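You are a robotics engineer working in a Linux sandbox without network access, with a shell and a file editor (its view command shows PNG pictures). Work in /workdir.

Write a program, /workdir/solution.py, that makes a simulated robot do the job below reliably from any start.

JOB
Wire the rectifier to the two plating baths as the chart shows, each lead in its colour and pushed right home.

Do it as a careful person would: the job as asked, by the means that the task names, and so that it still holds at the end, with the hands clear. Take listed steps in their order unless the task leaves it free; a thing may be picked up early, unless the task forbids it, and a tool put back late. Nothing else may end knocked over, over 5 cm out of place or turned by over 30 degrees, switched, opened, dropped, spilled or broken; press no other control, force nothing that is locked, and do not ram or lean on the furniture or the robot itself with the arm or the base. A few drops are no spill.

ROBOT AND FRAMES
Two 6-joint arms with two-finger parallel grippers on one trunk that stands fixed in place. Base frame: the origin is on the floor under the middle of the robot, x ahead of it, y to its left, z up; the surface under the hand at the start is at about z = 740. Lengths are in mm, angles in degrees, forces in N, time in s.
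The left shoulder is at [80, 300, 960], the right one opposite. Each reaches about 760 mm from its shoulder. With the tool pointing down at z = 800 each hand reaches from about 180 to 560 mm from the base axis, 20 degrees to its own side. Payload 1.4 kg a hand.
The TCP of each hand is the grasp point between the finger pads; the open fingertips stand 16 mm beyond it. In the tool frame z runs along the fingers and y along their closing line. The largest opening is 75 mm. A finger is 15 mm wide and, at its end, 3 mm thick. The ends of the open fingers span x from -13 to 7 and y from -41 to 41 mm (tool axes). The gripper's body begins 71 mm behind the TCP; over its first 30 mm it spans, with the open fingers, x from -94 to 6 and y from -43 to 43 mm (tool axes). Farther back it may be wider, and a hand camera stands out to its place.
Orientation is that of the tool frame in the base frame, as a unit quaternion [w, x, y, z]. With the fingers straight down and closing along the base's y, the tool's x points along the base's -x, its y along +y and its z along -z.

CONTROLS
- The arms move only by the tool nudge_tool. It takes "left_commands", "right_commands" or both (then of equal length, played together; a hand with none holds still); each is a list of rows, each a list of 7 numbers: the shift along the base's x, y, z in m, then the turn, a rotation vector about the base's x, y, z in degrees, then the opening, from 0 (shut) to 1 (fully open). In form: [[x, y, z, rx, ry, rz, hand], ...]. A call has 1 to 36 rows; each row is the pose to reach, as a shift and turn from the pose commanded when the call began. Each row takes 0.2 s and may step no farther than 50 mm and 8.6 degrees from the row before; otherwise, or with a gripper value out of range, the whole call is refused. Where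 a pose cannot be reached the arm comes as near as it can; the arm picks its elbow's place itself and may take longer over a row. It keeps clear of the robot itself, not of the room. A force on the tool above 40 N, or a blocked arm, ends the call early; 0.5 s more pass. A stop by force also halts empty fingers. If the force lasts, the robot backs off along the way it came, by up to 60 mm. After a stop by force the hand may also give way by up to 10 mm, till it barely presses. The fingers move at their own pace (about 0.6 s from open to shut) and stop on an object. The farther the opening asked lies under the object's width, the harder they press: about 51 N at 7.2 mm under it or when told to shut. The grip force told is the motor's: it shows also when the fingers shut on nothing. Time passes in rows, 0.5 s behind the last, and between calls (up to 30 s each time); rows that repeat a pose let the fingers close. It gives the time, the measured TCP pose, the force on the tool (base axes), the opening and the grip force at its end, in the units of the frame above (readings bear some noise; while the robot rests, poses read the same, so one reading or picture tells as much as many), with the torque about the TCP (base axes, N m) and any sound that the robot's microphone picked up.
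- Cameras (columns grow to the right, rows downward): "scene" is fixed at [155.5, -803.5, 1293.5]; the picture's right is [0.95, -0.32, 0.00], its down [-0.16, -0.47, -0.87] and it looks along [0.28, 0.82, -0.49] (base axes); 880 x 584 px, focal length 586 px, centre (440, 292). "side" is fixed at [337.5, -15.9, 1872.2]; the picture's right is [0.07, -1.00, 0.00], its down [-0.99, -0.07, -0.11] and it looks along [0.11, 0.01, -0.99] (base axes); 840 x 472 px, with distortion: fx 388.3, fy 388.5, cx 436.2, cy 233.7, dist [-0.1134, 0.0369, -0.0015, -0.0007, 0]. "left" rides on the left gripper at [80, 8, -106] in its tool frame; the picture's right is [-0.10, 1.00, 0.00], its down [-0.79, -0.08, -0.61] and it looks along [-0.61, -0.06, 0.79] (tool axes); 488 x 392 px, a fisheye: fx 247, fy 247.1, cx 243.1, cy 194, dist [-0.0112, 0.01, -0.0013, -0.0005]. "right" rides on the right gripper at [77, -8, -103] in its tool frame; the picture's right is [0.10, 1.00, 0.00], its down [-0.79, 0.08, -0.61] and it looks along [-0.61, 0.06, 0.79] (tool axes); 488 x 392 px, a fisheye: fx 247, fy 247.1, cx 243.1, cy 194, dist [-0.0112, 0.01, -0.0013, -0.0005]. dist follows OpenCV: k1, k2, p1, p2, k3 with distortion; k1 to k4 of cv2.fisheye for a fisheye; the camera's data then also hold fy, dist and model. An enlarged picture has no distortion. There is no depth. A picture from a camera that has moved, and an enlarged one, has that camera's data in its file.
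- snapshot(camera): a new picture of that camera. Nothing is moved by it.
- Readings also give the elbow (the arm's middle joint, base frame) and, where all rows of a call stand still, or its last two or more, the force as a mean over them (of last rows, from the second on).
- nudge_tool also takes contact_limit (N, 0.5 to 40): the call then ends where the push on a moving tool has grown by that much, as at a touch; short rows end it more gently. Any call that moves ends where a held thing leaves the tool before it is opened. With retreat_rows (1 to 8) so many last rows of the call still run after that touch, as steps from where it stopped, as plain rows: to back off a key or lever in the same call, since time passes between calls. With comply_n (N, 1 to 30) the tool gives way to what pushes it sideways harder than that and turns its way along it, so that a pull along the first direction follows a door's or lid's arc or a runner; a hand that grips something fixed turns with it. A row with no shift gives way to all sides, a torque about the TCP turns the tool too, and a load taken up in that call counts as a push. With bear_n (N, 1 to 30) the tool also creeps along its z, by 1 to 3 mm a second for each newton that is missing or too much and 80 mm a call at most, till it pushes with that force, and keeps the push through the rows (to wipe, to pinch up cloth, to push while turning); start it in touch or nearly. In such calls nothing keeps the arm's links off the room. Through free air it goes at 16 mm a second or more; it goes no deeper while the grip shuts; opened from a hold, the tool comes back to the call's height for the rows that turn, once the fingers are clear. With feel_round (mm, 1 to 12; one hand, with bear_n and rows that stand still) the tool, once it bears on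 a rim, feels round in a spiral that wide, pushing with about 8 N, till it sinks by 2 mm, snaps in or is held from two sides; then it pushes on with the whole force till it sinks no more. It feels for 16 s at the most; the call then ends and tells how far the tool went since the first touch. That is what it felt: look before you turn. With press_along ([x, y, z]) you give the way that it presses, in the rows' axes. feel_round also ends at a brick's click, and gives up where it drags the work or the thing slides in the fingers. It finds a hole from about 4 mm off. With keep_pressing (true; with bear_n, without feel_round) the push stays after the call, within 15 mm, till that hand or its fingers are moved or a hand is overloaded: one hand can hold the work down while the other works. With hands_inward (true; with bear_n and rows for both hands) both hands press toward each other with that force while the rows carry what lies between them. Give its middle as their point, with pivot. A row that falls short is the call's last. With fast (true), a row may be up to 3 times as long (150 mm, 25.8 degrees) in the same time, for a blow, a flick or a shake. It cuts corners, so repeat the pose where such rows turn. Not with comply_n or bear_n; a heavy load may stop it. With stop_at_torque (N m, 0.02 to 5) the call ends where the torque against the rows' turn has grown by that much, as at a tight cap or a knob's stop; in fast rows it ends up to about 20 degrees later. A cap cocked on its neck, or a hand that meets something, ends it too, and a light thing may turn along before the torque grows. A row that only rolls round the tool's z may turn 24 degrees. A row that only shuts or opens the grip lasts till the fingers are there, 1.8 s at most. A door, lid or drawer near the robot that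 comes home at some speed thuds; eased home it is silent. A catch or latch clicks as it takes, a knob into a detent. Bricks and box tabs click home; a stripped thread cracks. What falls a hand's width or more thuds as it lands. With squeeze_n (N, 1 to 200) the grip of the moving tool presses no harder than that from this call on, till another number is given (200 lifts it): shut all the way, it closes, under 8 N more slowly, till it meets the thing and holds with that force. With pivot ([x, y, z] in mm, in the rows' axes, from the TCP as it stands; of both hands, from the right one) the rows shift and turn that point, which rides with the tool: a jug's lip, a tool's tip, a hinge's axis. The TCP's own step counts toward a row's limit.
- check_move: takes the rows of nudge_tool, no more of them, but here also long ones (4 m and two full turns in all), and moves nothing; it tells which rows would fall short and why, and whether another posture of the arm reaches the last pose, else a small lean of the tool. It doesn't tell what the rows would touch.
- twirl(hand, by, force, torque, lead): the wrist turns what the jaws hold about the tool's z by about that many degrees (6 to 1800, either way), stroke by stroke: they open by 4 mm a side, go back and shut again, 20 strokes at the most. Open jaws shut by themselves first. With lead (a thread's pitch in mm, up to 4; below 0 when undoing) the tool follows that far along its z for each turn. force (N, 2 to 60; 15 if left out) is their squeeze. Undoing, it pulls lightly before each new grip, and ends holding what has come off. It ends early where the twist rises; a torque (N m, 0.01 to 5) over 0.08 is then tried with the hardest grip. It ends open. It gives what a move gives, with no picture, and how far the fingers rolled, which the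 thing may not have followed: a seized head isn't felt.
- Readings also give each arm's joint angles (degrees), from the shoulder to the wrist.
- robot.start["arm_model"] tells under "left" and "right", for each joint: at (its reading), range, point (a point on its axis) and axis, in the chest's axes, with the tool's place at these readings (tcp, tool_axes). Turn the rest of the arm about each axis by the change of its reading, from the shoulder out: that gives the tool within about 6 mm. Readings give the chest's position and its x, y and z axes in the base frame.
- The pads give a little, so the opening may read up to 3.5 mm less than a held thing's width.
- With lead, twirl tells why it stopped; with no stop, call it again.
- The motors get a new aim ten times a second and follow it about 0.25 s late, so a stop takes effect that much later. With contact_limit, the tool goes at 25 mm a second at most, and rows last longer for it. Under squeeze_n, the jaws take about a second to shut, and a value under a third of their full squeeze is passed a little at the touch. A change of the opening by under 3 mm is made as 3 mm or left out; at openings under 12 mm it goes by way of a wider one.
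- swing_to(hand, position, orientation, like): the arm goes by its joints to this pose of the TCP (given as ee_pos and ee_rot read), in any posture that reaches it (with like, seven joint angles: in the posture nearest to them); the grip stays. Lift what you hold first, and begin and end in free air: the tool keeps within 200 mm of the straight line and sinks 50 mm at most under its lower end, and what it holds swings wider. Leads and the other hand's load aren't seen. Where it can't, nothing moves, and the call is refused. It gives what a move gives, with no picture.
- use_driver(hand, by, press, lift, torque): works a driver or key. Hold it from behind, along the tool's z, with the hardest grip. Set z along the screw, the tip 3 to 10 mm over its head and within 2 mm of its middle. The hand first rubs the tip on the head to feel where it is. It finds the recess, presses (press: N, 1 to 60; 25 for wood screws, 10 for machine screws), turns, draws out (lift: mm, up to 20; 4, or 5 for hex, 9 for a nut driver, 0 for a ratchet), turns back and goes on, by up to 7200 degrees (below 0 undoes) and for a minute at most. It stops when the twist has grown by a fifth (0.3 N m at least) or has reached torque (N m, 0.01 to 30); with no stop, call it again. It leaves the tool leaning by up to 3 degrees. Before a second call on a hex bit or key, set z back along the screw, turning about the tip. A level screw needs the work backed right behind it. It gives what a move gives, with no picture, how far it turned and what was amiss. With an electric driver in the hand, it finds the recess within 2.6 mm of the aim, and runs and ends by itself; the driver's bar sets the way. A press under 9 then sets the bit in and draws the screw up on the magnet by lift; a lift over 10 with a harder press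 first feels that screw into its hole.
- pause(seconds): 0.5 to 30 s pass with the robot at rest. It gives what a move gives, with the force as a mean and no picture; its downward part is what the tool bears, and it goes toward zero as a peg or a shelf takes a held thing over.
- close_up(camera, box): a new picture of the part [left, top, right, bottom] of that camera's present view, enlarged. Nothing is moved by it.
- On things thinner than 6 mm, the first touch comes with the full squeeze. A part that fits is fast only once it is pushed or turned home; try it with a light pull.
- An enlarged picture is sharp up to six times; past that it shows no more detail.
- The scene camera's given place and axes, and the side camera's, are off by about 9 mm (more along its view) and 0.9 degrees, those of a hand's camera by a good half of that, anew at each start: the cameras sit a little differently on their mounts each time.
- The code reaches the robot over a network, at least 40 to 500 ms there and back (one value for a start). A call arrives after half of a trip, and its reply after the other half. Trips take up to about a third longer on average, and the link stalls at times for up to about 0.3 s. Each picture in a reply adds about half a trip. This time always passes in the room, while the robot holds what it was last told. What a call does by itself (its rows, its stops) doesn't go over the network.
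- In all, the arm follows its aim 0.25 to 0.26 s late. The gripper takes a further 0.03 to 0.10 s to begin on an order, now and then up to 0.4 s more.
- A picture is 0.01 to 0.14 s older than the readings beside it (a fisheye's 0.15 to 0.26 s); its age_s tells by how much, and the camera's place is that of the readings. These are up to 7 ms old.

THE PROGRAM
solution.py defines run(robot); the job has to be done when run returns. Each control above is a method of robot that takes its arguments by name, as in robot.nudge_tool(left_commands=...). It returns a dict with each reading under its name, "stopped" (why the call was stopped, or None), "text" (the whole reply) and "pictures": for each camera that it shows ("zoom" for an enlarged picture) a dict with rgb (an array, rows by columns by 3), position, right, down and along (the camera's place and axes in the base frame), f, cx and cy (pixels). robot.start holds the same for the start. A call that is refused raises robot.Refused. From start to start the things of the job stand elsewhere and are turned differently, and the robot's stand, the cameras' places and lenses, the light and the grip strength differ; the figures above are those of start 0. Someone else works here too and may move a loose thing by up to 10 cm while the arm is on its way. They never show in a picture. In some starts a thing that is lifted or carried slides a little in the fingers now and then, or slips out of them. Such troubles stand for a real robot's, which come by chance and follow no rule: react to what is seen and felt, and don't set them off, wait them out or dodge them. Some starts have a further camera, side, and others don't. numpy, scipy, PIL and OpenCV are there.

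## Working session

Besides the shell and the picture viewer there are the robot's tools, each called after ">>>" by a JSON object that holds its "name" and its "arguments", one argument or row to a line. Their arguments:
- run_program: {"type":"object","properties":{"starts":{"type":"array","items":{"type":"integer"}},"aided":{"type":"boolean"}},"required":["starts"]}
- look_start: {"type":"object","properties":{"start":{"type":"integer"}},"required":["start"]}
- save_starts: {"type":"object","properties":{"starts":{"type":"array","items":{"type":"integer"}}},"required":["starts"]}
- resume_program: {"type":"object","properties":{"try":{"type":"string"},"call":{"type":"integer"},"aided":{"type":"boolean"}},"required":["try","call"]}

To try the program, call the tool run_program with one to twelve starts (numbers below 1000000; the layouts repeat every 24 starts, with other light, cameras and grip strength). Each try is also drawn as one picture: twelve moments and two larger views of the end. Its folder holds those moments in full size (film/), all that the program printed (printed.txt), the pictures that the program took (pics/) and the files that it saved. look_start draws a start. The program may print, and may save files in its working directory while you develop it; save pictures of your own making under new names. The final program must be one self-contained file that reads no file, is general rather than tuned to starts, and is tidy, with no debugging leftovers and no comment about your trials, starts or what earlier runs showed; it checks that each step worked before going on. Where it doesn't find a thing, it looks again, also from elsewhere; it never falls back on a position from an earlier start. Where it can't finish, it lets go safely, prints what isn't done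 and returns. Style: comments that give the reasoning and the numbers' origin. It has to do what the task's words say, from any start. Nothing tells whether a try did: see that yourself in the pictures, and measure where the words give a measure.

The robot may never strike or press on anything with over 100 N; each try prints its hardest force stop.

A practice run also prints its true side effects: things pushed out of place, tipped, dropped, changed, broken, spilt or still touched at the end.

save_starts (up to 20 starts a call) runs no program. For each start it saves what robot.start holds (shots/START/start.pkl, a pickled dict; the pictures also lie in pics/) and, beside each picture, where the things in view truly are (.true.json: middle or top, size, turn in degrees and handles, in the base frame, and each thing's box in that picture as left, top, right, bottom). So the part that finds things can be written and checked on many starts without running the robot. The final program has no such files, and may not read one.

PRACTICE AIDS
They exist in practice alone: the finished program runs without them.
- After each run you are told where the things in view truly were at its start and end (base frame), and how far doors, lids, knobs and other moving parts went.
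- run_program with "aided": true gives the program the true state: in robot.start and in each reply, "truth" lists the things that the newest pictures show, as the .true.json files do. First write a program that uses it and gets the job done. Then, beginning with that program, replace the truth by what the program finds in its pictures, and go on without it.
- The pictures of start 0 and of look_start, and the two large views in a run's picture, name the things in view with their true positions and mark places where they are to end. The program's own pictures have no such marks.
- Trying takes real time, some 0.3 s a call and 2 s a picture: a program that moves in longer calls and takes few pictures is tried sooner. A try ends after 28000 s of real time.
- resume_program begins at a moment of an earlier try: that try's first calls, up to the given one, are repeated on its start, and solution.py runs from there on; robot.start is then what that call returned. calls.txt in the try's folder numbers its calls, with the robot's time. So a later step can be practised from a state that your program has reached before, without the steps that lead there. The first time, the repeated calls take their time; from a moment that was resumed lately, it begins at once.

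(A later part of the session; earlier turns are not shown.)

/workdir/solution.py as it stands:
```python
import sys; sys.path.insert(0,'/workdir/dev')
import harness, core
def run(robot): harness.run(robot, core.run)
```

```bash
cd /workdir && ls && ls dev dev/parts && wc -l dev/parts/*.py && ls runs | tail -20
```

```text
D
dev
pics
runs
shots
solution.py
start0
v
dev:
__pycache__
ba0.py
build.py
cache.py
cal0.pkl
cal0.py
cal20.pkl
cal7.pkl
chk.py
collect1.py
core.py
depths.py
desync.py
ev1.py
ev2.py
ev3.py
ev4.py
f_job_old.txt
fit0.py
fit1.py
harness.py
lag.py
lib0.py
off.py
parts
picks.py
plot.py
probes.py
pushes.py
rob1.py
s
seatmove.py
sheet.py
sock0.py
sub.py
tr.py
x1.py
x2.py
x2.txt
x3.py
zs.py

dev/parts:
a_head.py
b_arm.py
c_survey.py
d_sight.py
e_room.py
f_hold.py
g_plug.py
h_job.py
  109 dev/parts/a_head.py
  357 dev/parts/b_arm.py
  240 dev/parts/c_survey.py
  197 dev/parts/d_sight.py
   94 dev/parts/e_room.py
   70 dev/parts/f_hold.py
  199 dev/parts/g_plug.py
  291 dev/parts/h_job.py
 1557 total
012_start17
012_start4
013_start4
014_start4
015_start4
016_start4
017_start4
018_start4
019_start1
019_start15
019_start16
019_start17
019_start2
019_start4
019_start5
019_start6
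020_start15
021_start15
022_start15
023_start0
```

```bash
cd /workdir && cat dev/parts/a_head.py dev/parts/b_arm.py dev/build.py
```

```text
"""Wires the rectifier to the two plating baths with five banana-plug leads.

The arms first calibrate themselves on the row of sockets and on the plugs. Then, end by end, one
hand takes a plug from behind and holds it before its socket, the other hand's camera looks on from
the side, and the plug is lined up and pushed straight in until it snaps home.

Lengths are in mm and forces in N. Headings, tilts and rolls are in degrees, joint angles in radians.
"""
import contextlib
import itertools
from collections import namedtuple

import cv2
import numpy as np
from scipy import ndimage
from scipy.optimize import least_squares
from scipy.spatial.distance import cdist
from scipy.spatial.transform import Rotation

# ---------------------------------------------------------------------------------------------------
# The things of the job. Their sizes were triangulated from hand-camera pictures; where they stand is
# found anew in each run.
# ---------------------------------------------------------------------------------------------------
BENCH = 740.0

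# The three units are screwed down with their panels in one plane. Each socket: its colour and how
# far it lies to the left of the rectifier's middle.
SOCKETS = {
    "degreasing anode": ("red", 321.5), "degreasing work": ("black", 251.3),
    "A+": ("red", 112.5), "A-": ("black", 56.25), "B+": ("red", 0.0), "B-": ("black", -56.25),
    "temp": ("yellow", -112.5),
    "gold probe": ("yellow", -238.0), "gold work": ("black", -296.3), "gold anode": ("red", -354.6),
}
# The rectifier, the baths and their lids as boxes: right and left end, set-back from the panels, height.
BOXES = ((-147, 147, 0, 136), (203, 370, 0, 97), (-395, -198, 0, 97), (226, 347, 8, 130), (-357, -236, 8, 130))
SOCKET_HEIGHT = 45.5
DISC_RADIUS = 11.2      # the coloured disc round each hole

# The lines of the chart: the lead's colour and the two sockets that it joins.
CHART = (
    ("red", "A+", "degreasing anode"),
    ("black", "A-", "degreasing work"),
    ("red", "B+", "gold anode"),
    ("black", "B-", "gold work"),
    ("yellow", "temp", "gold probe"),
)
COLOURS = ("red", "black", "yellow")

# A plug, measured from the middle of its square body: the body is 30 x 12 x 12, the pin 18 x 4, and
# a sleeve of 10 leads into the cord.
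BODY_HALF, BODY_RADIUS = 15.0, 6.0
PIN_LENGTH, PIN_RADIUS = 18.0, 2.0
TIP, TAIL = BODY_HALF + PIN_LENGTH, 25.0
CORD_LENGTH = 450.0
PLUG_Z = BENCH + BODY_RADIUS

DBG = lambda *a: None  #dbg
UP = np.array([0.0, 0.0, 1.0])
TOOL_DOWN = np.diag([-1.0, 1.0, -1.0])


class Trouble(Exception):
    """A step did not work; the message says which."""


def unit(v):
    v = np.asarray(v, float)
    return v / np.linalg.norm(v, axis=-1, keepdims=True)


def distance(a, b):
    return float(np.linalg.norm(np.subtract(a, b)))


def turn(vector):
    """The rotation matrix of a rotation vector."""
    return cv2.Rodrigues(np.asarray(vector, float))[0]


def turn_vector(matrix):
    return Rotation.from_matrix(matrix).as_rotvec()


def wrap(degrees):
    return (degrees + 180.0) % 360.0 - 180.0


def level(heading):
    """The level unit vector with this heading."""
    return np.array([np.cos(np.radians(heading)), np.sin(np.radians(heading)), 0.0])


def heading_of(v):
    return float(np.degrees(np.arctan2(v[1], v[0])))


def attitude(heading, tilt, roll=0.0):
    """Tool axes with the fingers swung forward from straight down by tilt, then rolled about the heading."""
    h, t, r = np.radians([heading, tilt, roll])
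    return turn([0, 0, h]) @ turn([r, 0, 0]) @ turn([0, -t, 0]) @ TOOL_DOWN


def round_kernel(size):
    return cv2.getStructuringElement(cv2.MORPH_ELLIPSE, (int(size) | 1, int(size) | 1))


def ramp(x, low, high):
    """0 at low, 1 at high, straight between."""
    return np.clip((x - low) / (high - low), 0.0, 1.0)
# ---------------------------------------------------------------------------------------------------
# Cameras and arms
# ---------------------------------------------------------------------------------------------------
class View:
    """A picture of a hand camera (fisheye or enlarged) with the camera's place and axes."""

    def __init__(self, picture, place, axes):
        self.rgb = picture["rgb"]
        self.place, self.axes = place, axes
        self.focal = np.array([picture["f"], picture.get("fy", picture["f"])])
        self.centre = np.array([picture["cx"], picture["cy"]])
        self.fisheye = picture["dist"] if picture.get("model") == "fisheye" else None

    def _stretch(self, angle):
        return 1 + sum(k * angle ** (2 * i + 2) for i, k in enumerate(self.fisheye))

    def project(self, points):
        local = (np.asarray(points, float) - self.place) @ self.axes
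        if self.fisheye is None:
            scale = 1 / np.maximum(local[..., 2], 1e-3)
        else:
            off_axis = np.hypot(local[..., 0], local[..., 1]) + 1e-9
            angle = np.arctan2(off_axis, local[..., 2])
            scale = angle * self._stretch(angle) / off_axis
        return local[..., :2] * scale[..., None] * self.focal + self.centre

    def shows(self, points):
        pixels = self.project(points)
        return bool(np.all(pixels > 0) and np.all(pixels < self.rgb.shape[1::-1]))

    def bearing(self, pixels):
        """The unit rays through pixels, in the camera's own axes."""
        x = (np.asarray(pixels, float) - self.centre) / self.focal
        radius = np.linalg.norm(x, axis=-1, keepdims=True) + 1e-9
        angle = np.arctan(radius)
        if self.fisheye is not None:
            for _ in range(5):
                angle = radius / self._stretch(angle)
        return np.concatenate([x * np.sin(angle) / radius, np.cos(angle)], -1)

    def meet(self, pixels, point, normal):
        """Where the rays through pixels meet a plane; those that point away from it end far off."""
        rays = self.bearing(pixels) @ self.axes.T
        gap = (point - self.place) @ normal
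        return self.place + rays * (abs(gap) / np.maximum(np.sign(gap) * rays @ normal, 1e-3))[..., None]

    def sample(self, points, image=None):
        """The picture (or another image of its size) read at a grid of points; 0 outside it."""
        pixels = self.project(points).astype(np.float32)
        image = self.rgb if image is None else image
        return cv2.remap(image.astype(np.float32), pixels[..., 0], pixels[..., 1], cv2.INTER_LINEAR)


class Chain:
    """The nominal kinematics of one arm, from robot.start["arm_model"]."""

    JOINTS = [0, 1, 3, 4, 5, 6]     # the third of the seven readings belongs to no moving joint

    def __init__(self, model, chest):
        self.at = np.radians(model["at"])[self.JOINTS]
        self.range = np.radians(model["range"])[self.JOINTS]
        self.points = np.array(model["point"])[self.JOINTS] + chest
        self.axes = unit(np.array(model["axis"])[self.JOINTS])
        self.tcp = np.array(model["tcp"]) + chest
        self.tool = Rotation.from_matrix(np.array(model["tool_axes"]).T).as_matrix()

        # The last two axes cross in the wrist, and the three before them are parallel. So the arm
        # is a plane linkage on a turntable, which can be solved in closed form.
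        base, shoulder, elbow, knuckle = self.points[:4]
        wrist = self.points[5] + self.axes[5] * ((self.points[4] - self.points[5]) @ self.axes[5])
        self.wrist = self.tool.T @ (wrist - self.tcp)
        self.links = distance(elbow, shoulder), distance(knuckle, elbow), distance(wrist, knuckle)
        self.shoulder = distance(shoulder[:2], base[:2]), shoulder[2]
        self.zero = self._angles(self.tcp, self.tool)
        across, back = unit(np.cross(UP, wrist - base)), -self.tool[:, 2]
        self.signs = np.sign(np.sum(self.axes * [UP, across, across, across, np.cross(across, back), back], 1))
        self.range[2, 0] = self.at[2] - self.zero[2] + np.radians(15)     # the elbow is never quite stretched

    def forward(self, q):
        """The TCP, the tool's axes, and a point and the direction of each joint's axis."""
        rotation, shift, points, axes = np.eye(3), np.zeros(3), [], []
        for point, axis, angle in zip(self.points, self.axes, q - self.at):
            points.append(rotation @ point + shift)
            axes.append(rotation @ axis)
            rotation = rotation @ turn(axis * angle)
            shift = points[-1] - rotation @ point
        return rotation @ self.tcp + shift, rotation @ self.tool, np.array(points), np.array(axes)

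    def jacobian(self, q):
        tcp, _, points, axes = self.forward(q)
        return np.vstack([np.cross(axes, tcp - points).T, axes.T])

    def _angles(self, tcp, tool):
        upper, fore, hand = self.links
        wrist = tcp + tool @ self.wrist
        out = wrist - self.points[0]
        swing = np.arctan2(out[1], out[0])
        m = turn([0, 0, -swing]) @ tool @ TOOL_DOWN
        pitch, yaw, roll = np.arctan2(m[0, 2], m[2, 2]), np.arcsin(-m[1, 2]), np.arctan2(m[1, 0], m[1, 1])
        r = np.hypot(out[0], out[1]) + hand * np.sin(pitch) - self.shoulder[0]
        z = wrist[2] + hand * np.cos(pitch) - self.shoulder[1]
        bend = np.arccos(np.clip((r * r + z * z - upper ** 2 - fore ** 2) / (2 * upper * fore), -1, 1))
        lean = np.arctan2(r, z) - np.arctan2(fore * np.sin(bend), upper + fore * np.cos(bend))
        return np.array([swing, lean, bend, pitch - lean - bend, yaw, roll])

    def inverse(self, tcp, tool):
        return self.at + self.signs * (self._angles(np.asarray(tcp, float), tool) - self.zero)

    def margin(self, tcp, tool):
        """Degrees left to the nearest joint stop at this pose; below 0 it is out of reach."""
        q = self.inverse(tcp, tool)
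        return float(np.degrees(np.minimum(q - self.range[:, 0], self.range[:, 1] - q).min()))


# The joints' readings, and which side (-1 to 1) of its play the first joint rests against. The other
# joints are held to one side by gravity.
Posture = namedtuple("Posture", "q play")


class Arm:
    """One arm with its camera. Poses given to it and by it are true ones, as far as it is calibrated."""

    # Measured by ramping each joint's command to and fro in free air: how far a joint trails its
    # command through friction, how far it hangs off it, and the first joint's play to each side.
    FRICTION = np.radians([0.22, 0.75, 0.55, 0.35, 0.40, 0.40])
    DROOP = np.radians([0.0, -0.08, -0.15, 0.05, 0.0, 0.0])
    PLAY = np.radians(0.15)
    # N mm per radian of lag; with these a push against a wall leaves the readings where they are.
    STIFFNESS = 1000.0 * np.array([75, 75, 75, 9.4, 9.4, 9.4])

    # The calibration's unknowns and the spread expected of each: joint offsets, sag (per m of lever
    # of the hand's weight), the base's shift and turn, the camera's shift and turn on its mount.
    SPREAD = np.r_[[0.02] * 3, [0.045] * 3, [0.0, 0.02, 0.02, 0.06, 0.06, 0.0], [12, 8, 8], [0.006, 0.02, 0.006],
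                   [8] * 3, [0.009] * 3]
    USUAL_SAG = np.array([0.0, 0.02, 0.015, 0.04, 0.11, 0.0])
    # The corners of the open fingers that stand out in the hand's own camera, in tool axes.
    FINGERTIPS = np.array([[7.0, 39.65, 16.0], [7.0, -39.65, 16.0]])

    def __init__(self, rig, hand):
        start = rig.robot.start
        self.rig, self.hand = rig, hand
        self.side = 1 if hand == "left" else -1
        self.chain = Chain(start["arm_model"][hand], np.array(start["chest position"]))
        self.lens = start["pictures"][hand]
        self.mount = (self.chain.tool.T @ (self.lens["position"] - self.chain.tcp),
                      self.chain.tool.T @ np.array([self.lens[k] for k in ("right", "down", "along")]).T)
        self.errors = np.zeros(len(self.SPREAD))
        self.posture = Posture(self.chain.at, 0.0)
        self.command = self.chain.at    # the joint angles of the pose last commanded
        self.adrift = True              # whether these are only a guess
        self.opening = self.width = 75.0
        self.torque = np.zeros(3)

    # ---- where it is
    def read(self, reply):
        """Takes in a reply. The joints are told to 0.1 degree (1 mm), so the TCP's reading refines them."""
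        q = np.radians(reply[self.hand + "_joint angles"])[Chain.JOINTS]
        w, x, y, z = reply[self.hand + "_ee_rot"]
        tcp, tool = self.chain.forward(q)[:2]
        miss = np.r_[reply[self.hand + "_ee_pos"] - tcp,
                     turn_vector(Rotation.from_quat([x, y, z, w]).as_matrix() @ tool.T)]
        weight = 1 / np.r_[[0.06] * 3, [6e-4] * 3]
        q = q + np.linalg.lstsq(np.vstack([self.chain.jacobian(q) * weight[:, None], np.eye(6) / 5e-4]),
                                np.r_[miss * weight, np.zeros(6)], rcond=None)[0]
        self.posture = self._moved(self.posture, q)
        self.width, self.torque = reply[self.hand + "_grip_width"], np.array(reply[self.hand + "_wrist_torque"])

    def _moved(self, posture, q):
        return Posture(q, np.clip(posture.play + (q[0] - posture.q[0]) / self.PLAY, -1, 1))

    def pose(self, posture=None):
        """The true TCP and tool axes, now or at another posture."""
        q, play = self.posture if posture is None else posture
        e = self.errors * self.SPREAD
        tcp, tool, points, axes = self.chain.forward(q)
        lever = (tcp + tool @ (self.chain.wrist + [0, 0, 70]) - points) / 1000
        load = lever[:, 0] * axes[:, 1] - lever[:, 1] * axes[:, 0]
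        q = q + e[:6] + (self.USUAL_SAG + e[6:12]) * load
        q[0] -= play * self.PLAY
        tcp, tool = self.chain.forward(q)[:2]
        lean, base = turn(e[15:18]), self.chain.points[0]
        return lean @ (tcp - base) + base + e[12:15], lean @ tool

    def camera_mount(self):
        e = self.errors * self.SPREAD
        return self.mount[0] + e[18:21], turn(e[21:24]) @ self.mount[1]

    def camera(self, posture=None):
        (tcp, tool), (place, axes) = self.pose(posture), self.camera_mount()
        return tcp + tool @ place, tool @ axes

    def joints_for(self, tcp, tool):
        """The readings at which the tool truly has this pose, with the play at its middle."""
        q = self.chain.inverse(tcp, tool)
        for _ in range(4):
            got, got_tool = self.pose(Posture(q, 0.0))
            step = np.linalg.lstsq(self.chain.jacobian(q), np.r_[tcp - got, turn_vector(tool @ got_tool.T)],
                                   rcond=None)[0]
            q = q + step * min(1.0, 0.2 / (np.abs(step).max() + 1e-9))
        return np.clip(q, *self.chain.range.T)

    def reaches(self, tcp, tool):
        if self.chain.margin(tcp, tool) < -10:
            return False
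        q = self.joints_for(tcp, tool)
        return np.abs(q - self.chain.range.T).min() > np.radians(3) and distance(self.pose((q, 0))[0], tcp) < 1

    def parking(self):
        """A pose high up on the arm's own side, clear of the work and of the other arm."""
        return np.array([270.0, 430.0 * self.side, 1020.0]), attitude(0, 10)

    # ---- looking
    def sees(self, view, points):
        """Which points lie on the open side of the line through the fingertips in this arm's view."""
        place, axes = self.camera_mount()
        normal = unit(np.cross(*(self.FINGERTIPS - place))) @ axes
        return unit(points - view.place) @ view.axes @ normal * np.sign(normal[1]) < -0.01

    def snapshot(self):
        picture = self.rig.call("snapshot", camera=self.hand)["pictures"][self.hand]
        return View(picture, *self.camera())

    def enlarge(self, box):
        picture = self.rig.call("close_up", camera=self.hand, box=[int(round(v)) for v in box])
        return View(picture["pictures"]["zoom"], *self.camera())

    def look_at(self, point, radius):
        """An enlarged picture of what lies within radius of a point."""
        wide = View(self.lens, *self.camera())
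        size = np.array(wide.rgb.shape[1::-1])
        half = np.clip(wide.focal[0] * radius / distance(point, wide.place), 20, 150)
        middle = np.clip(wide.project(point), half, size - half)
        return self.enlarge([*(middle - half), *(middle + half)])

    # ---- moving
    def swing(self, tcp, tool):
        """A move to an absolute pose, after which the commanded pose is known for certain."""
        q = self.joints_for(tcp, tool)
        tcp, tool = self.chain.forward(q)[:2]
        x, y, z, w = Rotation.from_matrix(tool).as_quat().tolist()
        self.rig.call("swing_to", hand=self.hand, position=tcp.tolist(), orientation=[w, x, y, z],
                      like=np.insert(np.degrees(q), 2, 0).tolist())
        self.command, self.adrift = q, False

    def send(self, commands, opening=None):
        """Plays joint commands as rows, which count from the pose last commanded."""
        self.opening = self.opening if opening is None else opening
        for first in range(0, len(commands), 36):
            start, start_tool = self.chain.forward(self.command)[:2]
            rows = []
            for q in commands[first:first + 36]:
                tcp, tool = self.chain.forward(q)[:2]
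                rows.append(np.r_[(tcp - start) / 1000, np.degrees(turn_vector(tool @ start_tool.T)),
                                  self.opening / 75].tolist())
            reply = self.rig.call("nudge_tool", **{self.hand + "_commands": rows})
            self.command = q
            if reply["stopped"] or "out of reach" in reply["text"]:
                # A stop sets the commands of both arms to where the arms were at that moment.
                for arm in self.rig.arms if reply["stopped"] else [self]:
                    arm.command, arm.adrift = arm.posture.q, True
                raise Trouble(f"the {self.hand} hand's move ended early ({reply['stopped'] or 'out of reach'})")

    def _rows_between(self, a, b, pace):
        """Joint steps from a to b, none longer than pace mm or pace / 5 degrees at the tool."""
        poses = [self.chain.forward(a + (b - a) * s)[:2] for s in np.linspace(0, 1, 5)]
        longest = max(max(distance(p0, p1), 5 * np.degrees(np.linalg.norm(turn_vector(r1 @ r0.T))))
                      for (p0, r0), (p1, r1) in zip(poses, poses[1:]))
        count = max(1, int(np.ceil(4 * longest / pace)))
        return [a + (b - a) * (i + 1) / count for i in range(count)]

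    def follow(self, path, opening=None):
        """Goes through joint angles, commanding each joint ahead by what its friction and play take."""
        posture, commands = self.posture, [self.command]
        lag = np.clip(self.command - posture.q, -0.025, 0.025)
        for q in path:
            swing = q[0] - posture.q[0] + posture.play * self.PLAY
            q = q + np.eye(6)[0] * self.PLAY * (np.sign(swing) if abs(swing) > 4e-4 else posture.play)
            step = q - posture.q
            lag = lag + ramp(np.abs(step), 0, np.radians(0.1)) * (np.sign(step) * self.FRICTION + self.DROOP - lag)
            commands += self._rows_between(commands[-1], q + lag, 41)
            posture = self._moved(posture, q)
            if abs(q[0] - path[-1][0]) > 3 * self.PLAY:
                self.posture = posture      # the next reading is reached from this side
        self.send(commands[1:], opening)

    def line(self, start, end, pace=30.0):
        """Joint angles along the straight way between two poses, pace mm apart."""
        swing = turn_vector(end[1] @ start[1].T)
        count = int(np.ceil(max(1, distance(start[0], end[0]) / pace, np.degrees(np.linalg.norm(swing)) / 6)))
        return [self.joints_for(start[0] + (end[0] - start[0]) * s, turn(swing * s) @ start[1])
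                for s in np.arange(1, count + 1) / count]

    def arc(self, start, end, pace=33.0):
        """Joint angles from pose to pose with each joint turning evenly."""
        return self._rows_between(self.joints_for(*start), self.joints_for(*end), pace)

    def travel(self, tcp, tool, opening=None):
        self.follow(self.arc(self.pose(), (tcp, tool)), opening)

    def glide(self, tcp, tool, pace=15.0, opening=None):
        self.follow(self.line(self.pose(), (tcp, tool), pace), opening)

    def settle(self, tcp, tool, along, tolerance):
        """Goes to a pose and, as the joints stick and slip, corrects what it misses across a direction."""
        for _ in range(5):
            self.glide(tcp, tool, 8)
            if np.linalg.norm(np.cross(tcp - self.pose()[0], along)) < tolerance:
                break

    def grip(self, opening):
        """Opens or shuts in place; the rows outlast the fingers' delay and their 0.6 s of travel."""
        self.send([self.command] * 4, opening)

    def press(self, steps):
        """Goes through steps of (tcp, tool, force), pushing with that force at that pose.

        The wrist is eight times softer than the shoulder, so a command that is merely shifted ahead
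        bends the wrist and drags the tip downward. Each joint is instead given the lag at which it
        bears its own share of the force.
        """
        last, drag, commands = self.posture.q, 0.0, [self.command]
        for tcp, tool, force in steps:
            q = self.joints_for(tcp, tool)
            q[0] += self.posture.play * self.PLAY
            drag = drag + ramp(np.abs(q - last), 0, np.radians(0.15)) * (np.sign(q - last) * self.FRICTION - drag)
            share = force @ self.chain.jacobian(q)[:3] / self.STIFFNESS
            commands += self._rows_between(commands[-1], q + drag + self.DROOP + share, 25)
            last = q
        self.send(commands[1:])


class Rig:
    """The robot's two arms, kept up to date from every reply."""

    def __init__(self, robot):
        self.robot = robot
        self.arms = [Arm(self, "left"), Arm(self, "right")]
        self.snapped = self.popped = False      # whether a plug was heard to go home, or to come out

    def call(self, control, **arguments):
        try:
            reply = getattr(self.robot, control)(**arguments)
        except self.robot.Refused as refusal:
            raise Trouble(f"{control} was refused ({refusal})") from refusal
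        self.snapped |= "snap" in str(reply.get("heard"))
        self.popped |= "pop" in str(reply.get("heard"))
        if "left_ee_pos" in reply:
            for arm in self.arms:
                arm.read(reply)
        return reply

    def other(self, arm):
        return self.arms[arm is self.arms[0]]

    def rest(self):
        """A picture is up to 0.26 s older than its readings, so the arms come to rest before one."""
        self.call("pause", seconds=0.5)
import sys,glob
src='\n\n'.join(open(f).read() for f in sorted(glob.glob('/workdir/dev/parts/*.py')))
open('/workdir/dev/core.py','w').write(src)
if len(sys.argv)>1 and sys.argv[1]=='final': open('/workdir/solution.py','w').write(''.join(l for l in src.splitlines(True) if '#dbg' not in l))
elif len(sys.argv)>1:
    entry=sys.argv[2] if len(sys.argv)>2 else 'core'
    open('/workdir/solution.py','w').write(f"import sys; sys.path.insert(0,'/workdir/dev')\nimport harness, {entry}\ndef run(robot): harness.run(robot, {entry}.run)\n")
```

```bash
cd /workdir && cat dev/parts/c_survey.py dev/parts/d_sight.py
```

```text
# ---------------------------------------------------------------------------------------------------
# The survey: finds the row of sockets and calibrates both arms on it
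# ---------------------------------------------------------------------------------------------------
def whitened(rgb, size):
    """Each channel as a share of the pale ground within size pixels, which undoes light and colour cast."""
    size, rgb = int(size) | 1, rgb.astype(np.float32)
    dull = cv2.GaussianBlur(rgb.min(-1), (0, 0), 1 + size / 40) + 1
    ground = cv2.morphologyEx(dull, cv2.MORPH_CLOSE, np.ones((size, size), np.uint8))
    pale = (dull / ground) ** 8 * dull ** 2
    window = (2 * size + 1,) * 2
    cast = cv2.blur((rgb + 1) * pale[..., None], window) / cv2.blur(dull * pale, window)[..., None]
    return rgb / (ground[..., None] * cast)


def colour_name(shares):
    red, green, blue = shares
    return "black" if red < 1.4 * blue + 0.1 else "red" if green - blue < 0.35 * (red - blue) else "yellow"


class Row:
    """Where the panels stand."""

    def __init__(self, x, y, heading):
        self.numbers = np.array([x, y, heading])
        self.middle = np.array([x, y, BENCH + SOCKET_HEIGHT])
        self.heading, self.inward, self.left = heading, level(heading), level(heading + 90)

    def socket(self, name):
        return self.middle + self.left * SOCKETS[name][1]

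    def place(self, before, left, height):
        """The point so far before the panels, left of their middle and above the bench."""
        before, left, height = (np.asarray(v, float)[..., None] for v in (before, left, height))
        return self.middle - self.inward * before + self.left * left + UP * (height - SOCKET_HEIGHT)

    def before(self, points):
        return (self.middle - points) @ self.inward

    def leftward(self, points):
        return (points - self.middle) @ self.left


def find_discs(view):
    """The colour and pixel of each clean ellipse on a pale ground."""
    zoom = 3    # for outlines finer than a pixel
    image = cv2.resize(whitened(view.rgb, 41), None, fx=zoom, fy=zoom, interpolation=cv2.INTER_CUBIC)
    # Red, yellow and black all lack blue. Opening the mask rids it of lettering.
    mask = cv2.morphologyEx(np.uint8(image[..., 2] < 0.6), cv2.MORPH_OPEN, round_kernel(3 * zoom))
    discs = []
    for outline in cv2.findContours(mask, cv2.RETR_LIST, cv2.CHAIN_APPROX_NONE)[0]:
        if not 40 < len(outline) < 500 or cv2.contourArea(outline, True) > 0:
            continue
        middle, axes, angle = cv2.fitEllipse(outline)
        spokes = outline[:, 0] - middle
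        radii = np.linalg.norm(2 * spokes @ turn([0, 0, np.radians(angle)])[:2, :2] / np.maximum(axes, 1), axis=1)
        if axes[0] > 0.35 * axes[1] and radii.std() < 0.04:
            x, y = np.round(middle + 0.65 * spokes).astype(int).T
            discs.append((colour_name(np.median(image[y, x], 0)), (np.array(middle) + 0.5) / zoom - 0.5))
    return discs


def name_discs(view, discs, row):
    """Tells the sockets by their colours and spacing, though the camera's pose is still rough.

    Laid on the panels' plane and written as complex numbers, two discs taken for two sockets fix a
    shift, turn and scale. The guess that brings the most other discs onto sockets wins.
    """
    spots = []
    for colour, pixel in discs:
        point = view.meet(pixel, row.middle, row.inward)
        spots.append((colour, complex(row.leftward(point), point[2]), pixel))
    best = {}
    for (colour_a, a, _), (colour_b, b, _) in itertools.combinations(spots, 2):
        for (kind_a, at_a), (kind_b, at_b) in itertools.permutations(SOCKETS.values(), 2):
            scale = (at_a - at_b) / (a - b)
            if (kind_a, kind_b) == (colour_a, colour_b) and 0.6 < abs(scale) < 1.6 and abs(np.angle(scale)) < 0.2:
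                named = {name: pixel for colour, spot, pixel in spots for name, (kind, at) in SOCKETS.items()
                         if kind == colour and abs(at_a + (spot - a) * scale - at) < 7}
                best = max(best, named, key=len)
    return best if len(best) >= 4 else {}


def find_lumps(view, arm, row):
    """The colour and pixel of each thing on the bench that is as thick as a plug, not as a cord."""
    zoom = 2
    image = cv2.resize(whitened(view.rgb, 61), None, fx=zoom, fy=zoom, interpolation=cv2.INTER_CUBIC)
    points = view.meet(np.indices(view.rgb.shape[1::-1]).T, PLUG_Z * UP, UP)
    mm_per_pixel = np.linalg.norm(points - view.place, axis=-1) / view.focal[0] / zoom
    usable = arm.sees(view, points) & (row.before(points) > 3) & (mm_per_pixel < 1.2)
    usable &= ndimage.minimum_filter(view.rgb.max(-1), 31, mode="constant") > 8     # not cut by the picture's rim
    mm_per_pixel, usable = (cv2.resize(np.float32(m), None, fx=zoom, fy=zoom) for m in (mm_per_pixel, usable))
    depth = cv2.distanceTransform(np.uint8(image[..., 2] < 0.6), cv2.DIST_L2, 0) * mm_per_pixel
    labels = ndimage.label(depth > 4.6)[0]      # two cords side by side are 4 mm deep, a plug 6 to 8
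    lumps = []
    for label, box in enumerate(ndimage.find_objects(labels), 1):
        core = labels[box] == label
        if usable[box][core].min() > 0.5 and 25 < np.sum(mm_per_pixel[box][core] ** 2) < 220:
            middle = np.add(ndimage.center_of_mass(core), [box[0].start, box[1].start])[::-1]
            lumps.append((colour_name(np.median(image[box][core], 0)), (middle + 0.5) / zoom - 0.5))
    return lumps


def find_fingertips(arm, views):
    """The rays to the tips of the open fingers, which alone stay dark from picture to picture."""
    zoom, half = 6, 36
    steady = np.percentile([view.rgb.max(-1) for view in views], 75, axis=0).astype(np.float32)
    mounted = View(arm.lens, *arm.mount)
    rays = []
    for tip in Arm.FINGERTIPS:
        x, y = np.round(mounted.project(tip)).astype(int) - half
        patch = cv2.resize(steady[y:y + 2 * half, x:x + 2 * half], None, fx=zoom, fy=zoom,
                           interpolation=cv2.INTER_CUBIC)
        labels = ndimage.label(patch < np.mean(np.percentile(patch, [2, 60])))[0]
        rows, columns = np.nonzero(labels == 1 + np.bincount(labels.ravel())[1:].argmax())
        apex = np.array([columns[rows < rows.min() + 2 * zoom].mean(), rows.min()])
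        rays.append(mounted.bearing((apex + 0.5) / zoom - 0.5 + [x, y]))
    return np.array(rays)


class Survey:
    """Pictures from many postures, and the arms' errors and the row's place that explain them all.

    The sockets give scale and direction, but lie on one line; the plugs, all at one height, fix the
    turn about that line. The fingertips tie each camera to its hand.
    """

    # Poses (x, y toward the arm's own side, z, heading, tilt, roll) from which to seek the row. They
    # are well above the units, wherever these stand.
    SEEKING = ((300, 130, 950, 0, 18, 0), (300, 20, 980, 0, 15, 0), (260, 250, 960, -15, 22, 0))
    # Poses like those of picking and plugging, with x counted from the panels.
    WORKING = ((-160, 330, 850, -45, 30, 0), (-140, 280, 825, 0, 37, 18), (-150, 280, 835, 62, 35, 0),
               (-160, 110, 850, 35, 32, 0), (-150, 60, 870, 0, 35, 0), (-140, -10, 825, 0, 37, -20),
               (-170, 0, 835, -72, 35, 0), (-200, 230, 1030, 0, 10, 0))
    NOISE = 0.4 / 247   # of a ray: 0.4 pixels

    Shot = namedtuple("Shot", "arm posture view discs marks")

    def __init__(self, rig):
        self.rig, self.shots, self.fingertips = rig, [], {}
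        self.row = Row(550.0, 0.0, 0.0)     # a first guess for the fit: ahead, at the edge of reach
        self.plugs = np.zeros((0, 2))

    def run(self):
        for arm in self.rig.arms:
            arm.swing(*arm.parking())
        for arm in self.rig.arms:
            if not any(self.shoot(arm, *pose) for pose in self.SEEKING):
                raise Trouble(f"the {arm.hand} camera does not find the sockets")
            self.fit(10)
            for x, *pose in self.WORKING:
                self.shoot(arm, self.row.middle[0] + x, *pose)
            self.fingertips[arm] = find_fingertips(arm, [shot.view for shot in self.shots if shot.arm is arm])
            arm.travel(*arm.parking())
        self.solve()
        return self.row

    def shoot(self, arm, x, y, z, heading, tilt, roll):
        tcp, tool = np.array([x, y * arm.side, z], float), attitude(heading * arm.side, tilt, roll * arm.side)
        if arm.chain.margin(tcp, tool) < 2:
            return False
        arm.travel(tcp, tool, 75)
        self.rig.rest()
        view = arm.snapshot()
        discs = find_discs(view)
        self.shots.append(self.Shot(arm, arm.posture, view, discs, name_discs(view, discs, self.row)))
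        return bool(self.shots[-1].marks)

    def solve(self):
        self.fit(10)
        for gate in (10, 3):
            self.mark_sockets(gate)
            self.fit(gate)
        self.mark_plugs()
        self.fit(8)
        misses = self.fit(2)
        if np.median(misses) > 2.5:
            raise Trouble("the pictures of the sockets do not agree with each other")

    def mark_sockets(self, gate):
        for shot in self.shots:
            shot.marks.clear()
            shot.marks.update({name: pixel for colour, pixel in shot.discs for name in SOCKETS
                               if SOCKETS[name][0] == colour
                               and distance(shot.view.project(self.row.socket(name)), pixel) < gate})

    def mark_plugs(self):
        """Groups the lumps of all pictures by place; steep views, which place them best, come first."""
        lumps = [(shot, colour, pixel, shot.view.meet(pixel, PLUG_Z * UP, UP))
                 for shot in self.shots for colour, pixel in find_lumps(shot.view, shot.arm, self.row)]
        lumps.sort(key=lambda lump: unit(lump[3] - lump[0].view.place)[2])
        plugs = []
        while lumps:
            _, kind, _, place = lumps[0]
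            same = [colour == kind and np.linalg.norm(np.cross(place - point, unit(point - shot.view.place))) < 12
                    for shot, colour, _, point in lumps]
            if sum(same) >= 3:
                for shot, _, pixel, _ in itertools.compress(lumps, same):
                    shot.marks[len(plugs)] = pixel
                plugs.append(place[:2])
            lumps = [lump for lump, taken in zip(lumps, same) if not taken]
        self.plugs = np.reshape(plugs, (-1, 2))

    def fit(self, tolerance):
        """Least squares in which misses beyond tolerance (in units of noise) count less and less."""
        left, right = self.rig.arms
        shots = [shot for shot in self.shots if shot.marks]
        rays = [shot.view.bearing(list(shot.marks.values())) for shot in shots]
        cameras = {}

        def adopt(numbers):
            left.errors, right.errors, row, plugs = np.split(numbers, np.cumsum([len(Arm.SPREAD)] * 2 + [3]))
            self.row, self.plugs = Row(*row), plugs.reshape(-1, 2)

        def misses():
            for index, (shot, seen) in enumerate(zip(shots, rays)):
                key = index, shot.arm.errors.tobytes()
                if key not in cameras:
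                    cameras[key] = shot.arm.camera(shot.posture)
                place, axes = cameras[key]
                points = [self.row.socket(m) if m in SOCKETS else [*self.plugs[m], PLUG_Z] for m in shot.marks]
                # The middle of a plug's outline is only good to about 1 mm.
                noise = [[self.NOISE if m in SOCKETS else self.NOISE + 1 / distance(point, place)]
                         for m, point in zip(shot.marks, points)]
                yield (unit(points - place) @ axes - seen) / noise
            for arm, seen in self.fingertips.items():
                place, axes = arm.camera_mount()
                yield (unit(Arm.FINGERTIPS - place) @ axes - seen) / self.NOISE

        def residuals(numbers):
            adopt(numbers)
            miss = np.vstack(list(misses()))
            size = np.sum(miss ** 2, 1, keepdims=True) / tolerance ** 2 + 1e-12
            return np.r_[(miss * np.sqrt(np.log1p(size) / size)).ravel(), left.errors, right.errors,
                         self.row.heading / 5]

        start = np.r_[left.errors, right.errors, self.row.numbers, self.plugs.ravel()]
        adopt(least_squares(residuals, start, x_scale="jac", ftol=1e-4, max_nfev=25).x)
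        for shot in self.shots:
            shot.view.place, shot.view.axes = shot.arm.camera(shot.posture)
        return np.linalg.norm(np.vstack(list(misses())), axis=1)
# ---------------------------------------------------------------------------------------------------
# Finding plugs and following cords
# ---------------------------------------------------------------------------------------------------
# The middle of a plug's body, the way its pin points, and how well the picture bears that out (0 to 1).
Plug = namedtuple("Plug", "colour middle axis score")

BRASS = len(COLOURS)


def tints(view, point, span=40):
    """How red, black, yellow and brassy each pixel is, from 0 to 1, for things about as far off as point.

    As shares of the ground's red, green and blue, red is (1.06, 0.39, 0.38), black (0.38, 0.37, 0.39),
    yellow (1.08, 1.03, 0.33) and brass about (0.94, 0.81, 0.48). Shadows stay above 0.6. The ground is
    sought within span mm.
    """
    red, green, blue = cv2.split(whitened(view.rgb, span * view.focal[0] / distance(point, view.place)))
    return cv2.merge([ramp(red - green - np.abs(green - blue), 0.12, 0.48), ramp(np.maximum(red, green), 0.70, 0.45),
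                      ramp(green - blue, 0.15, 0.5), ramp((green - blue) / (green + blue + 0.1), 0.03, 0.13)])


def newly_covered(view, earlier, row):
    """How surely each pixel shows a thing that an earlier view from there lacks, and not just a shadow."""
    points = view.meet(np.indices(view.rgb.shape[1::-1]).T, row.middle, row.inward)
    now, then = (np.log(cv2.GaussianBlur(v.sample(points), (0, 0), 1.2) + 12) for v in (view, earlier))
    change = now - then - np.median(now - then, (0, 1))
    return ramp(np.max([np.ptp(change, axis=-1), change.max(-1), -change.min(-1) - 0.25], 0), 0.06, 0.2)


def plug_stencils(colour, axis, plane, ray, step, rear, front):
    """What a plug's plastic and its pin cover of a plane when seen along a ray, as matched filters.

    The plug lies in the plane, and only its part from rear to front counts. Each stencil is positive
    inside the outline and negative just outside, and a perfect match sums to 1.
    """
    normal = np.cross(*plane)
    frame = np.array([axis, np.cross(normal, axis), normal])
    half = int(42 / step)
    circle = np.array([level(a)[:2] for a in range(0, 360, 30)]) + 1e-6
    square = 4 * np.sign(circle) + 2 * circle      # the body's edges are rounded by 2 mm

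    def outline(*sections):
        points = np.vstack([np.c_[np.full(len(ring), along), ring] for along, ring in sections]) @ frame
        flat = (points - np.outer(points @ normal / (ray @ normal), ray)) @ plane.T / step + half
        fine = np.zeros((4 * half + 2,) * 2, np.uint8)
        cv2.fillConvexPoly(fine, cv2.convexHull(np.int32(np.round((2 * flat + 0.5) * 16))), 1, shift=4)
        return cv2.resize(np.float32(fine), None, fx=0.5, fy=0.5, interpolation=cv2.INTER_AREA)

    plastic = outline((max(rear, 1 - BODY_HALF), square), (BODY_HALF - 1.5, square), (BODY_HALF, 0.75 * square))
    if rear < -BODY_HALF:
        plastic = np.maximum(plastic, outline((-BODY_HALF, 4.5 * circle), (-TAIL, 3 * circle)))
    pin = outline((BODY_HALF, PIN_RADIUS * circle), (TIP - 1.5, PIN_RADIUS * circle), (TIP - 0.2, 0.9 * circle))
    # A yellow plug's own cord looks like a pin, but goes on where a pin ends.
    beyond = outline((TIP + 2, 3 * circle), (TIP + 9, 4 * circle)) * (colour == "yellow")
    along = (np.indices(pin.shape).T - half) @ plane @ axis * step
    stencils = []
    for cover, bare, blur in ((plastic, 0, 3.0), (pin * (1 - plastic), beyond * (1 - pin), 2.0)):
        stencil = cover - 0.7 * cv2.GaussianBlur(cover, (0, 0), blur / step) * (1 - plastic * (1 - cover)) - 0.5 * bare
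        stencil *= (rear + 2 < along) & (along < front)
        stencils.append(stencil / max(1, np.sum(stencil * cover)))
    return stencils


def match_plug(view, tint, colour, origin, plane, reach, angles, step, rear=-TAIL, front=np.inf):
    """The best place within reach of origin, and the best of the angles, for a plug that lies in a plane."""
    spare = int(reach / step)
    half = int(42 / step) + spare
    sheet = view.sample(origin + (np.indices((2 * half + 1,) * 2).T - half) * step @ plane, tint)
    layers = [np.ascontiguousarray(sheet[..., k]) for k in (COLOURS.index(colour), BRASS)]
    found = []
    for angle in angles:
        axis = level(angle)[:2] @ plane
        plastic, pin = (cv2.matchTemplate(layer, stencil, cv2.TM_CCORR) for layer, stencil
                        in zip(layers, plug_stencils(colour, axis, plane, origin - view.place, step, rear, front)))
        _, score, _, spot = cv2.minMaxLoc(0.65 * plastic + 0.35 * pin)
        found.append(Plug(colour, origin + (np.array(spot) - spare) * step @ plane, axis, score))
    return max(found, key=lambda plug: plug.score)


def find_lying_plug(view, tint, colour, near, reach, headings):
    flat = np.eye(3)[:2]
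    rough = match_plug(view, tint, colour, near, flat, reach, headings, 1.0)
    if rough.score < 0.35:
        return rough
    return match_plug(view, tint, colour, rough.middle, flat, 2, heading_of(rough.axis) + np.arange(-6, 7, 1.5), 0.5)


def find_disc(view, tint, colour, row, near):
    """Where on the panel a socket's disc shows, and how clearly."""
    step, spare, half = 0.2, 25, 80
    plane = np.array([row.left, UP])
    sheet = view.sample(near + (np.indices((2 * (half + spare) + 1,) * 2).T - half - spare) * step @ plane,
                        tint[..., COLOURS.index(colour)])
    out = np.hypot(*(np.indices((2 * half + 1,) * 2) - half)) * step - DISC_RADIUS
    stencil = np.float32(-out * np.exp(-out ** 2 / 2))
    _, score, _, spot = cv2.minMaxLoc(cv2.matchTemplate(sheet, stencil / stencil[stencil > 0].sum(), cv2.TM_CCORR))
    return near + (np.array(spot) - spare) * step @ plane, score


def standing_out(view, row, name):
    """By how much the plug in a socket stands out from right home; None if none is seen in it.

    Plug and disc have one colour, so the body's rear shoulder is measured against the disc's rim. The
    shoulder is rounder than its stencil, which makes a flush plug seem 1.4 +- 0.4 mm too deep.
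    """
    hole, colour = row.socket(name), SOCKETS[name][0]
    tint = ramp(tints(view, hole), 0.2, 0.45)
    disc = find_disc(view, tint, colour, row, hole)[0]
    across = unit(np.cross(row.inward, hole - view.place))
    plug = max((match_plug(view, tint, colour, disc - (BODY_HALF + 4) * row.inward,
                           np.array([row.inward, turn(np.radians(roll) * row.inward) @ across]), 8, [0], 0.25, front=-3)
                for roll in range(-45, 45, 15)), key=lambda plug: plug.score)
    return row.before(plug.middle) - BODY_HALF + 1.4 if plug.score > 0.35 else None


class BenchMap:
    """What lies before the panels, from pictures taken high above it."""

    DEPTH, BEHIND, HALF_WIDTH = 300, 60, 700    # the bench's front edge is 300 mm before the panels

    def __init__(self, row, views):
        self.row, self.views = row, views
        self.tints = [tints(view, view.meet(np.array(view.rgb.shape[1::-1]) / 2, PLUG_Z * UP, UP)) for view in views]
        self.points = row.place(*np.mgrid[-self.BEHIND:self.DEPTH, -self.HALF_WIDTH:self.HALF_WIDTH], 2)
        self.sheet = np.max([view.sample(self.points, tint) for view, tint in zip(views, self.tints)], 0)
        self.covered = self.sheet[..., :BRASS].max(-1)
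        self.crowding = cv2.GaussianBlur(self.covered, (0, 0), 12)

    def read(self, layer, points):
        return ndimage.map_coordinates(layer, [self.row.before(points) + self.BEHIND,
                                               self.row.leftward(points) + self.HALF_WIDTH], order=1, mode="nearest")

    def clutter(self, point):
        """The share of the bench near a point that is covered; a single cord makes 0.15."""
        return self.read(self.crowding, point[None])[0]

    def plugs(self, colour, count):
        """The best plugs of a colour that lie on the bench, count at the most."""
        bulk = cv2.GaussianBlur(self.sheet[..., COLOURS.index(colour)], (0, 0), 5)
        bulk *= self.row.before(self.points) > np.where(np.abs(self.row.leftward(self.points)) < 415, 3, -40)
        found = []
        for _ in range(count + 8 if count else 0):
            _, peak, _, (x, y) = cv2.minMaxLoc(bulk)
            if peak < 0.5:      # a single cord reaches 0.4, a plug 0.8
                break
            cv2.circle(bulk, (x, y), 14, 0, -1)
            near = np.r_[self.points[y, x, :2], PLUG_Z]
            for view, tint in zip(self.views, self.tints):
                if view.shows([near + 40 * level(heading) for heading in range(0, 360, 90)]):
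                    found.append(find_lying_plug(view, tint, colour, near, 14, range(0, 360, 10)))
        plugs = []
        for plug in sorted(found, key=lambda plug: -plug.score):
            known = any(abs((plug.middle - other.middle) @ other.axis) < 30
                        and abs(np.cross(plug.middle - other.middle, other.axis)[2]) < 10 for other in plugs)
            if plug.score > 0.58 and not known and unit_clearance(self.row, plug.middle + TIP * plug.axis) > -6:
                plugs.append(plug)
        return plugs[:count]

    def walk_cord(self, plug):
        """Yields the length walked from a plug's tail and the likeliest spots, directions and costs there.

        This beam search goes in steps of 5 mm. It pays for leaving the colour and for bending, which
        keeps it straight on at crossings.
        """
        stride, beam = 5.0, 1200
        own = cv2.GaussianBlur(self.sheet[..., COLOURS.index(plug.colour)], (0, 0), 1)
        stray = ramp(own, 0.8, 0.2) * (1.5 - 1.2 * self.covered) # it may run on under another cord
        bends = np.radians([0, -5, 5, -11, 11, -20, 20])
        spots, ways, costs = np.array([plug.middle - TAIL * plug.axis]), np.radians([heading_of(-plug.axis)]), np.zeros(1)
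        for walked in np.arange(stride, CORD_LENGTH + 60, stride):
            ways = (ways[:, None] + bends).ravel()
            steps = np.c_[np.cos(ways), np.sin(ways), 0 * ways]
            spots = np.repeat(spots, len(bends), 0) + stride * steps
            costs = (costs[:, None] + (bends / 0.35) ** 2).ravel() + self.read(stray, spots)
            order = np.argsort(costs)
            cells = np.round(np.c_[spots[order, :2] / 2, ways[order] / 0.15]) @ [1e7, 1e3, 1]
            keep = order[np.sort(np.unique(cells, return_index=True)[1])[:beam]]
            spots, ways, costs = spots[keep], ways[keep], costs[keep]
            yield walked, spots, steps[keep], costs

    def cord_costs(self, plug, ends):
        """For each of the other ends, how badly the best cord from this plug to it fits the pictures."""
        goals = [self._goal(end) for end in ends]
        best = np.full(len(ends), 40.0)
        for walked, spots, steps, costs in self.walk_cord(plug):
            for k, (end, (goal, slack)) in enumerate(zip(ends, goals)):
                misfit = np.sum((spots - goal)[:, :2] ** 2, 1) / 36 + 8 * (1 - steps @ end.axis)
                best[k] = min(best[k], np.min(costs + misfit) + ((walked - CORD_LENGTH) / slack) ** 2)
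        return best

    def _goal(self, plug):
        """Where a plug's tail shows on the map, and how far the cord's length may seem off up to there."""
        tail = plug.middle - TAIL * plug.axis
        if tail[2] < PLUG_Z + 10:
            return tail, 8.0
        view = min(self.views, key=lambda view: distance(view.place, tail))
        return view.place + (tail - view.place) * (view.place[2] - BENCH) / (view.place[2] - tail[2]), 30.0
```

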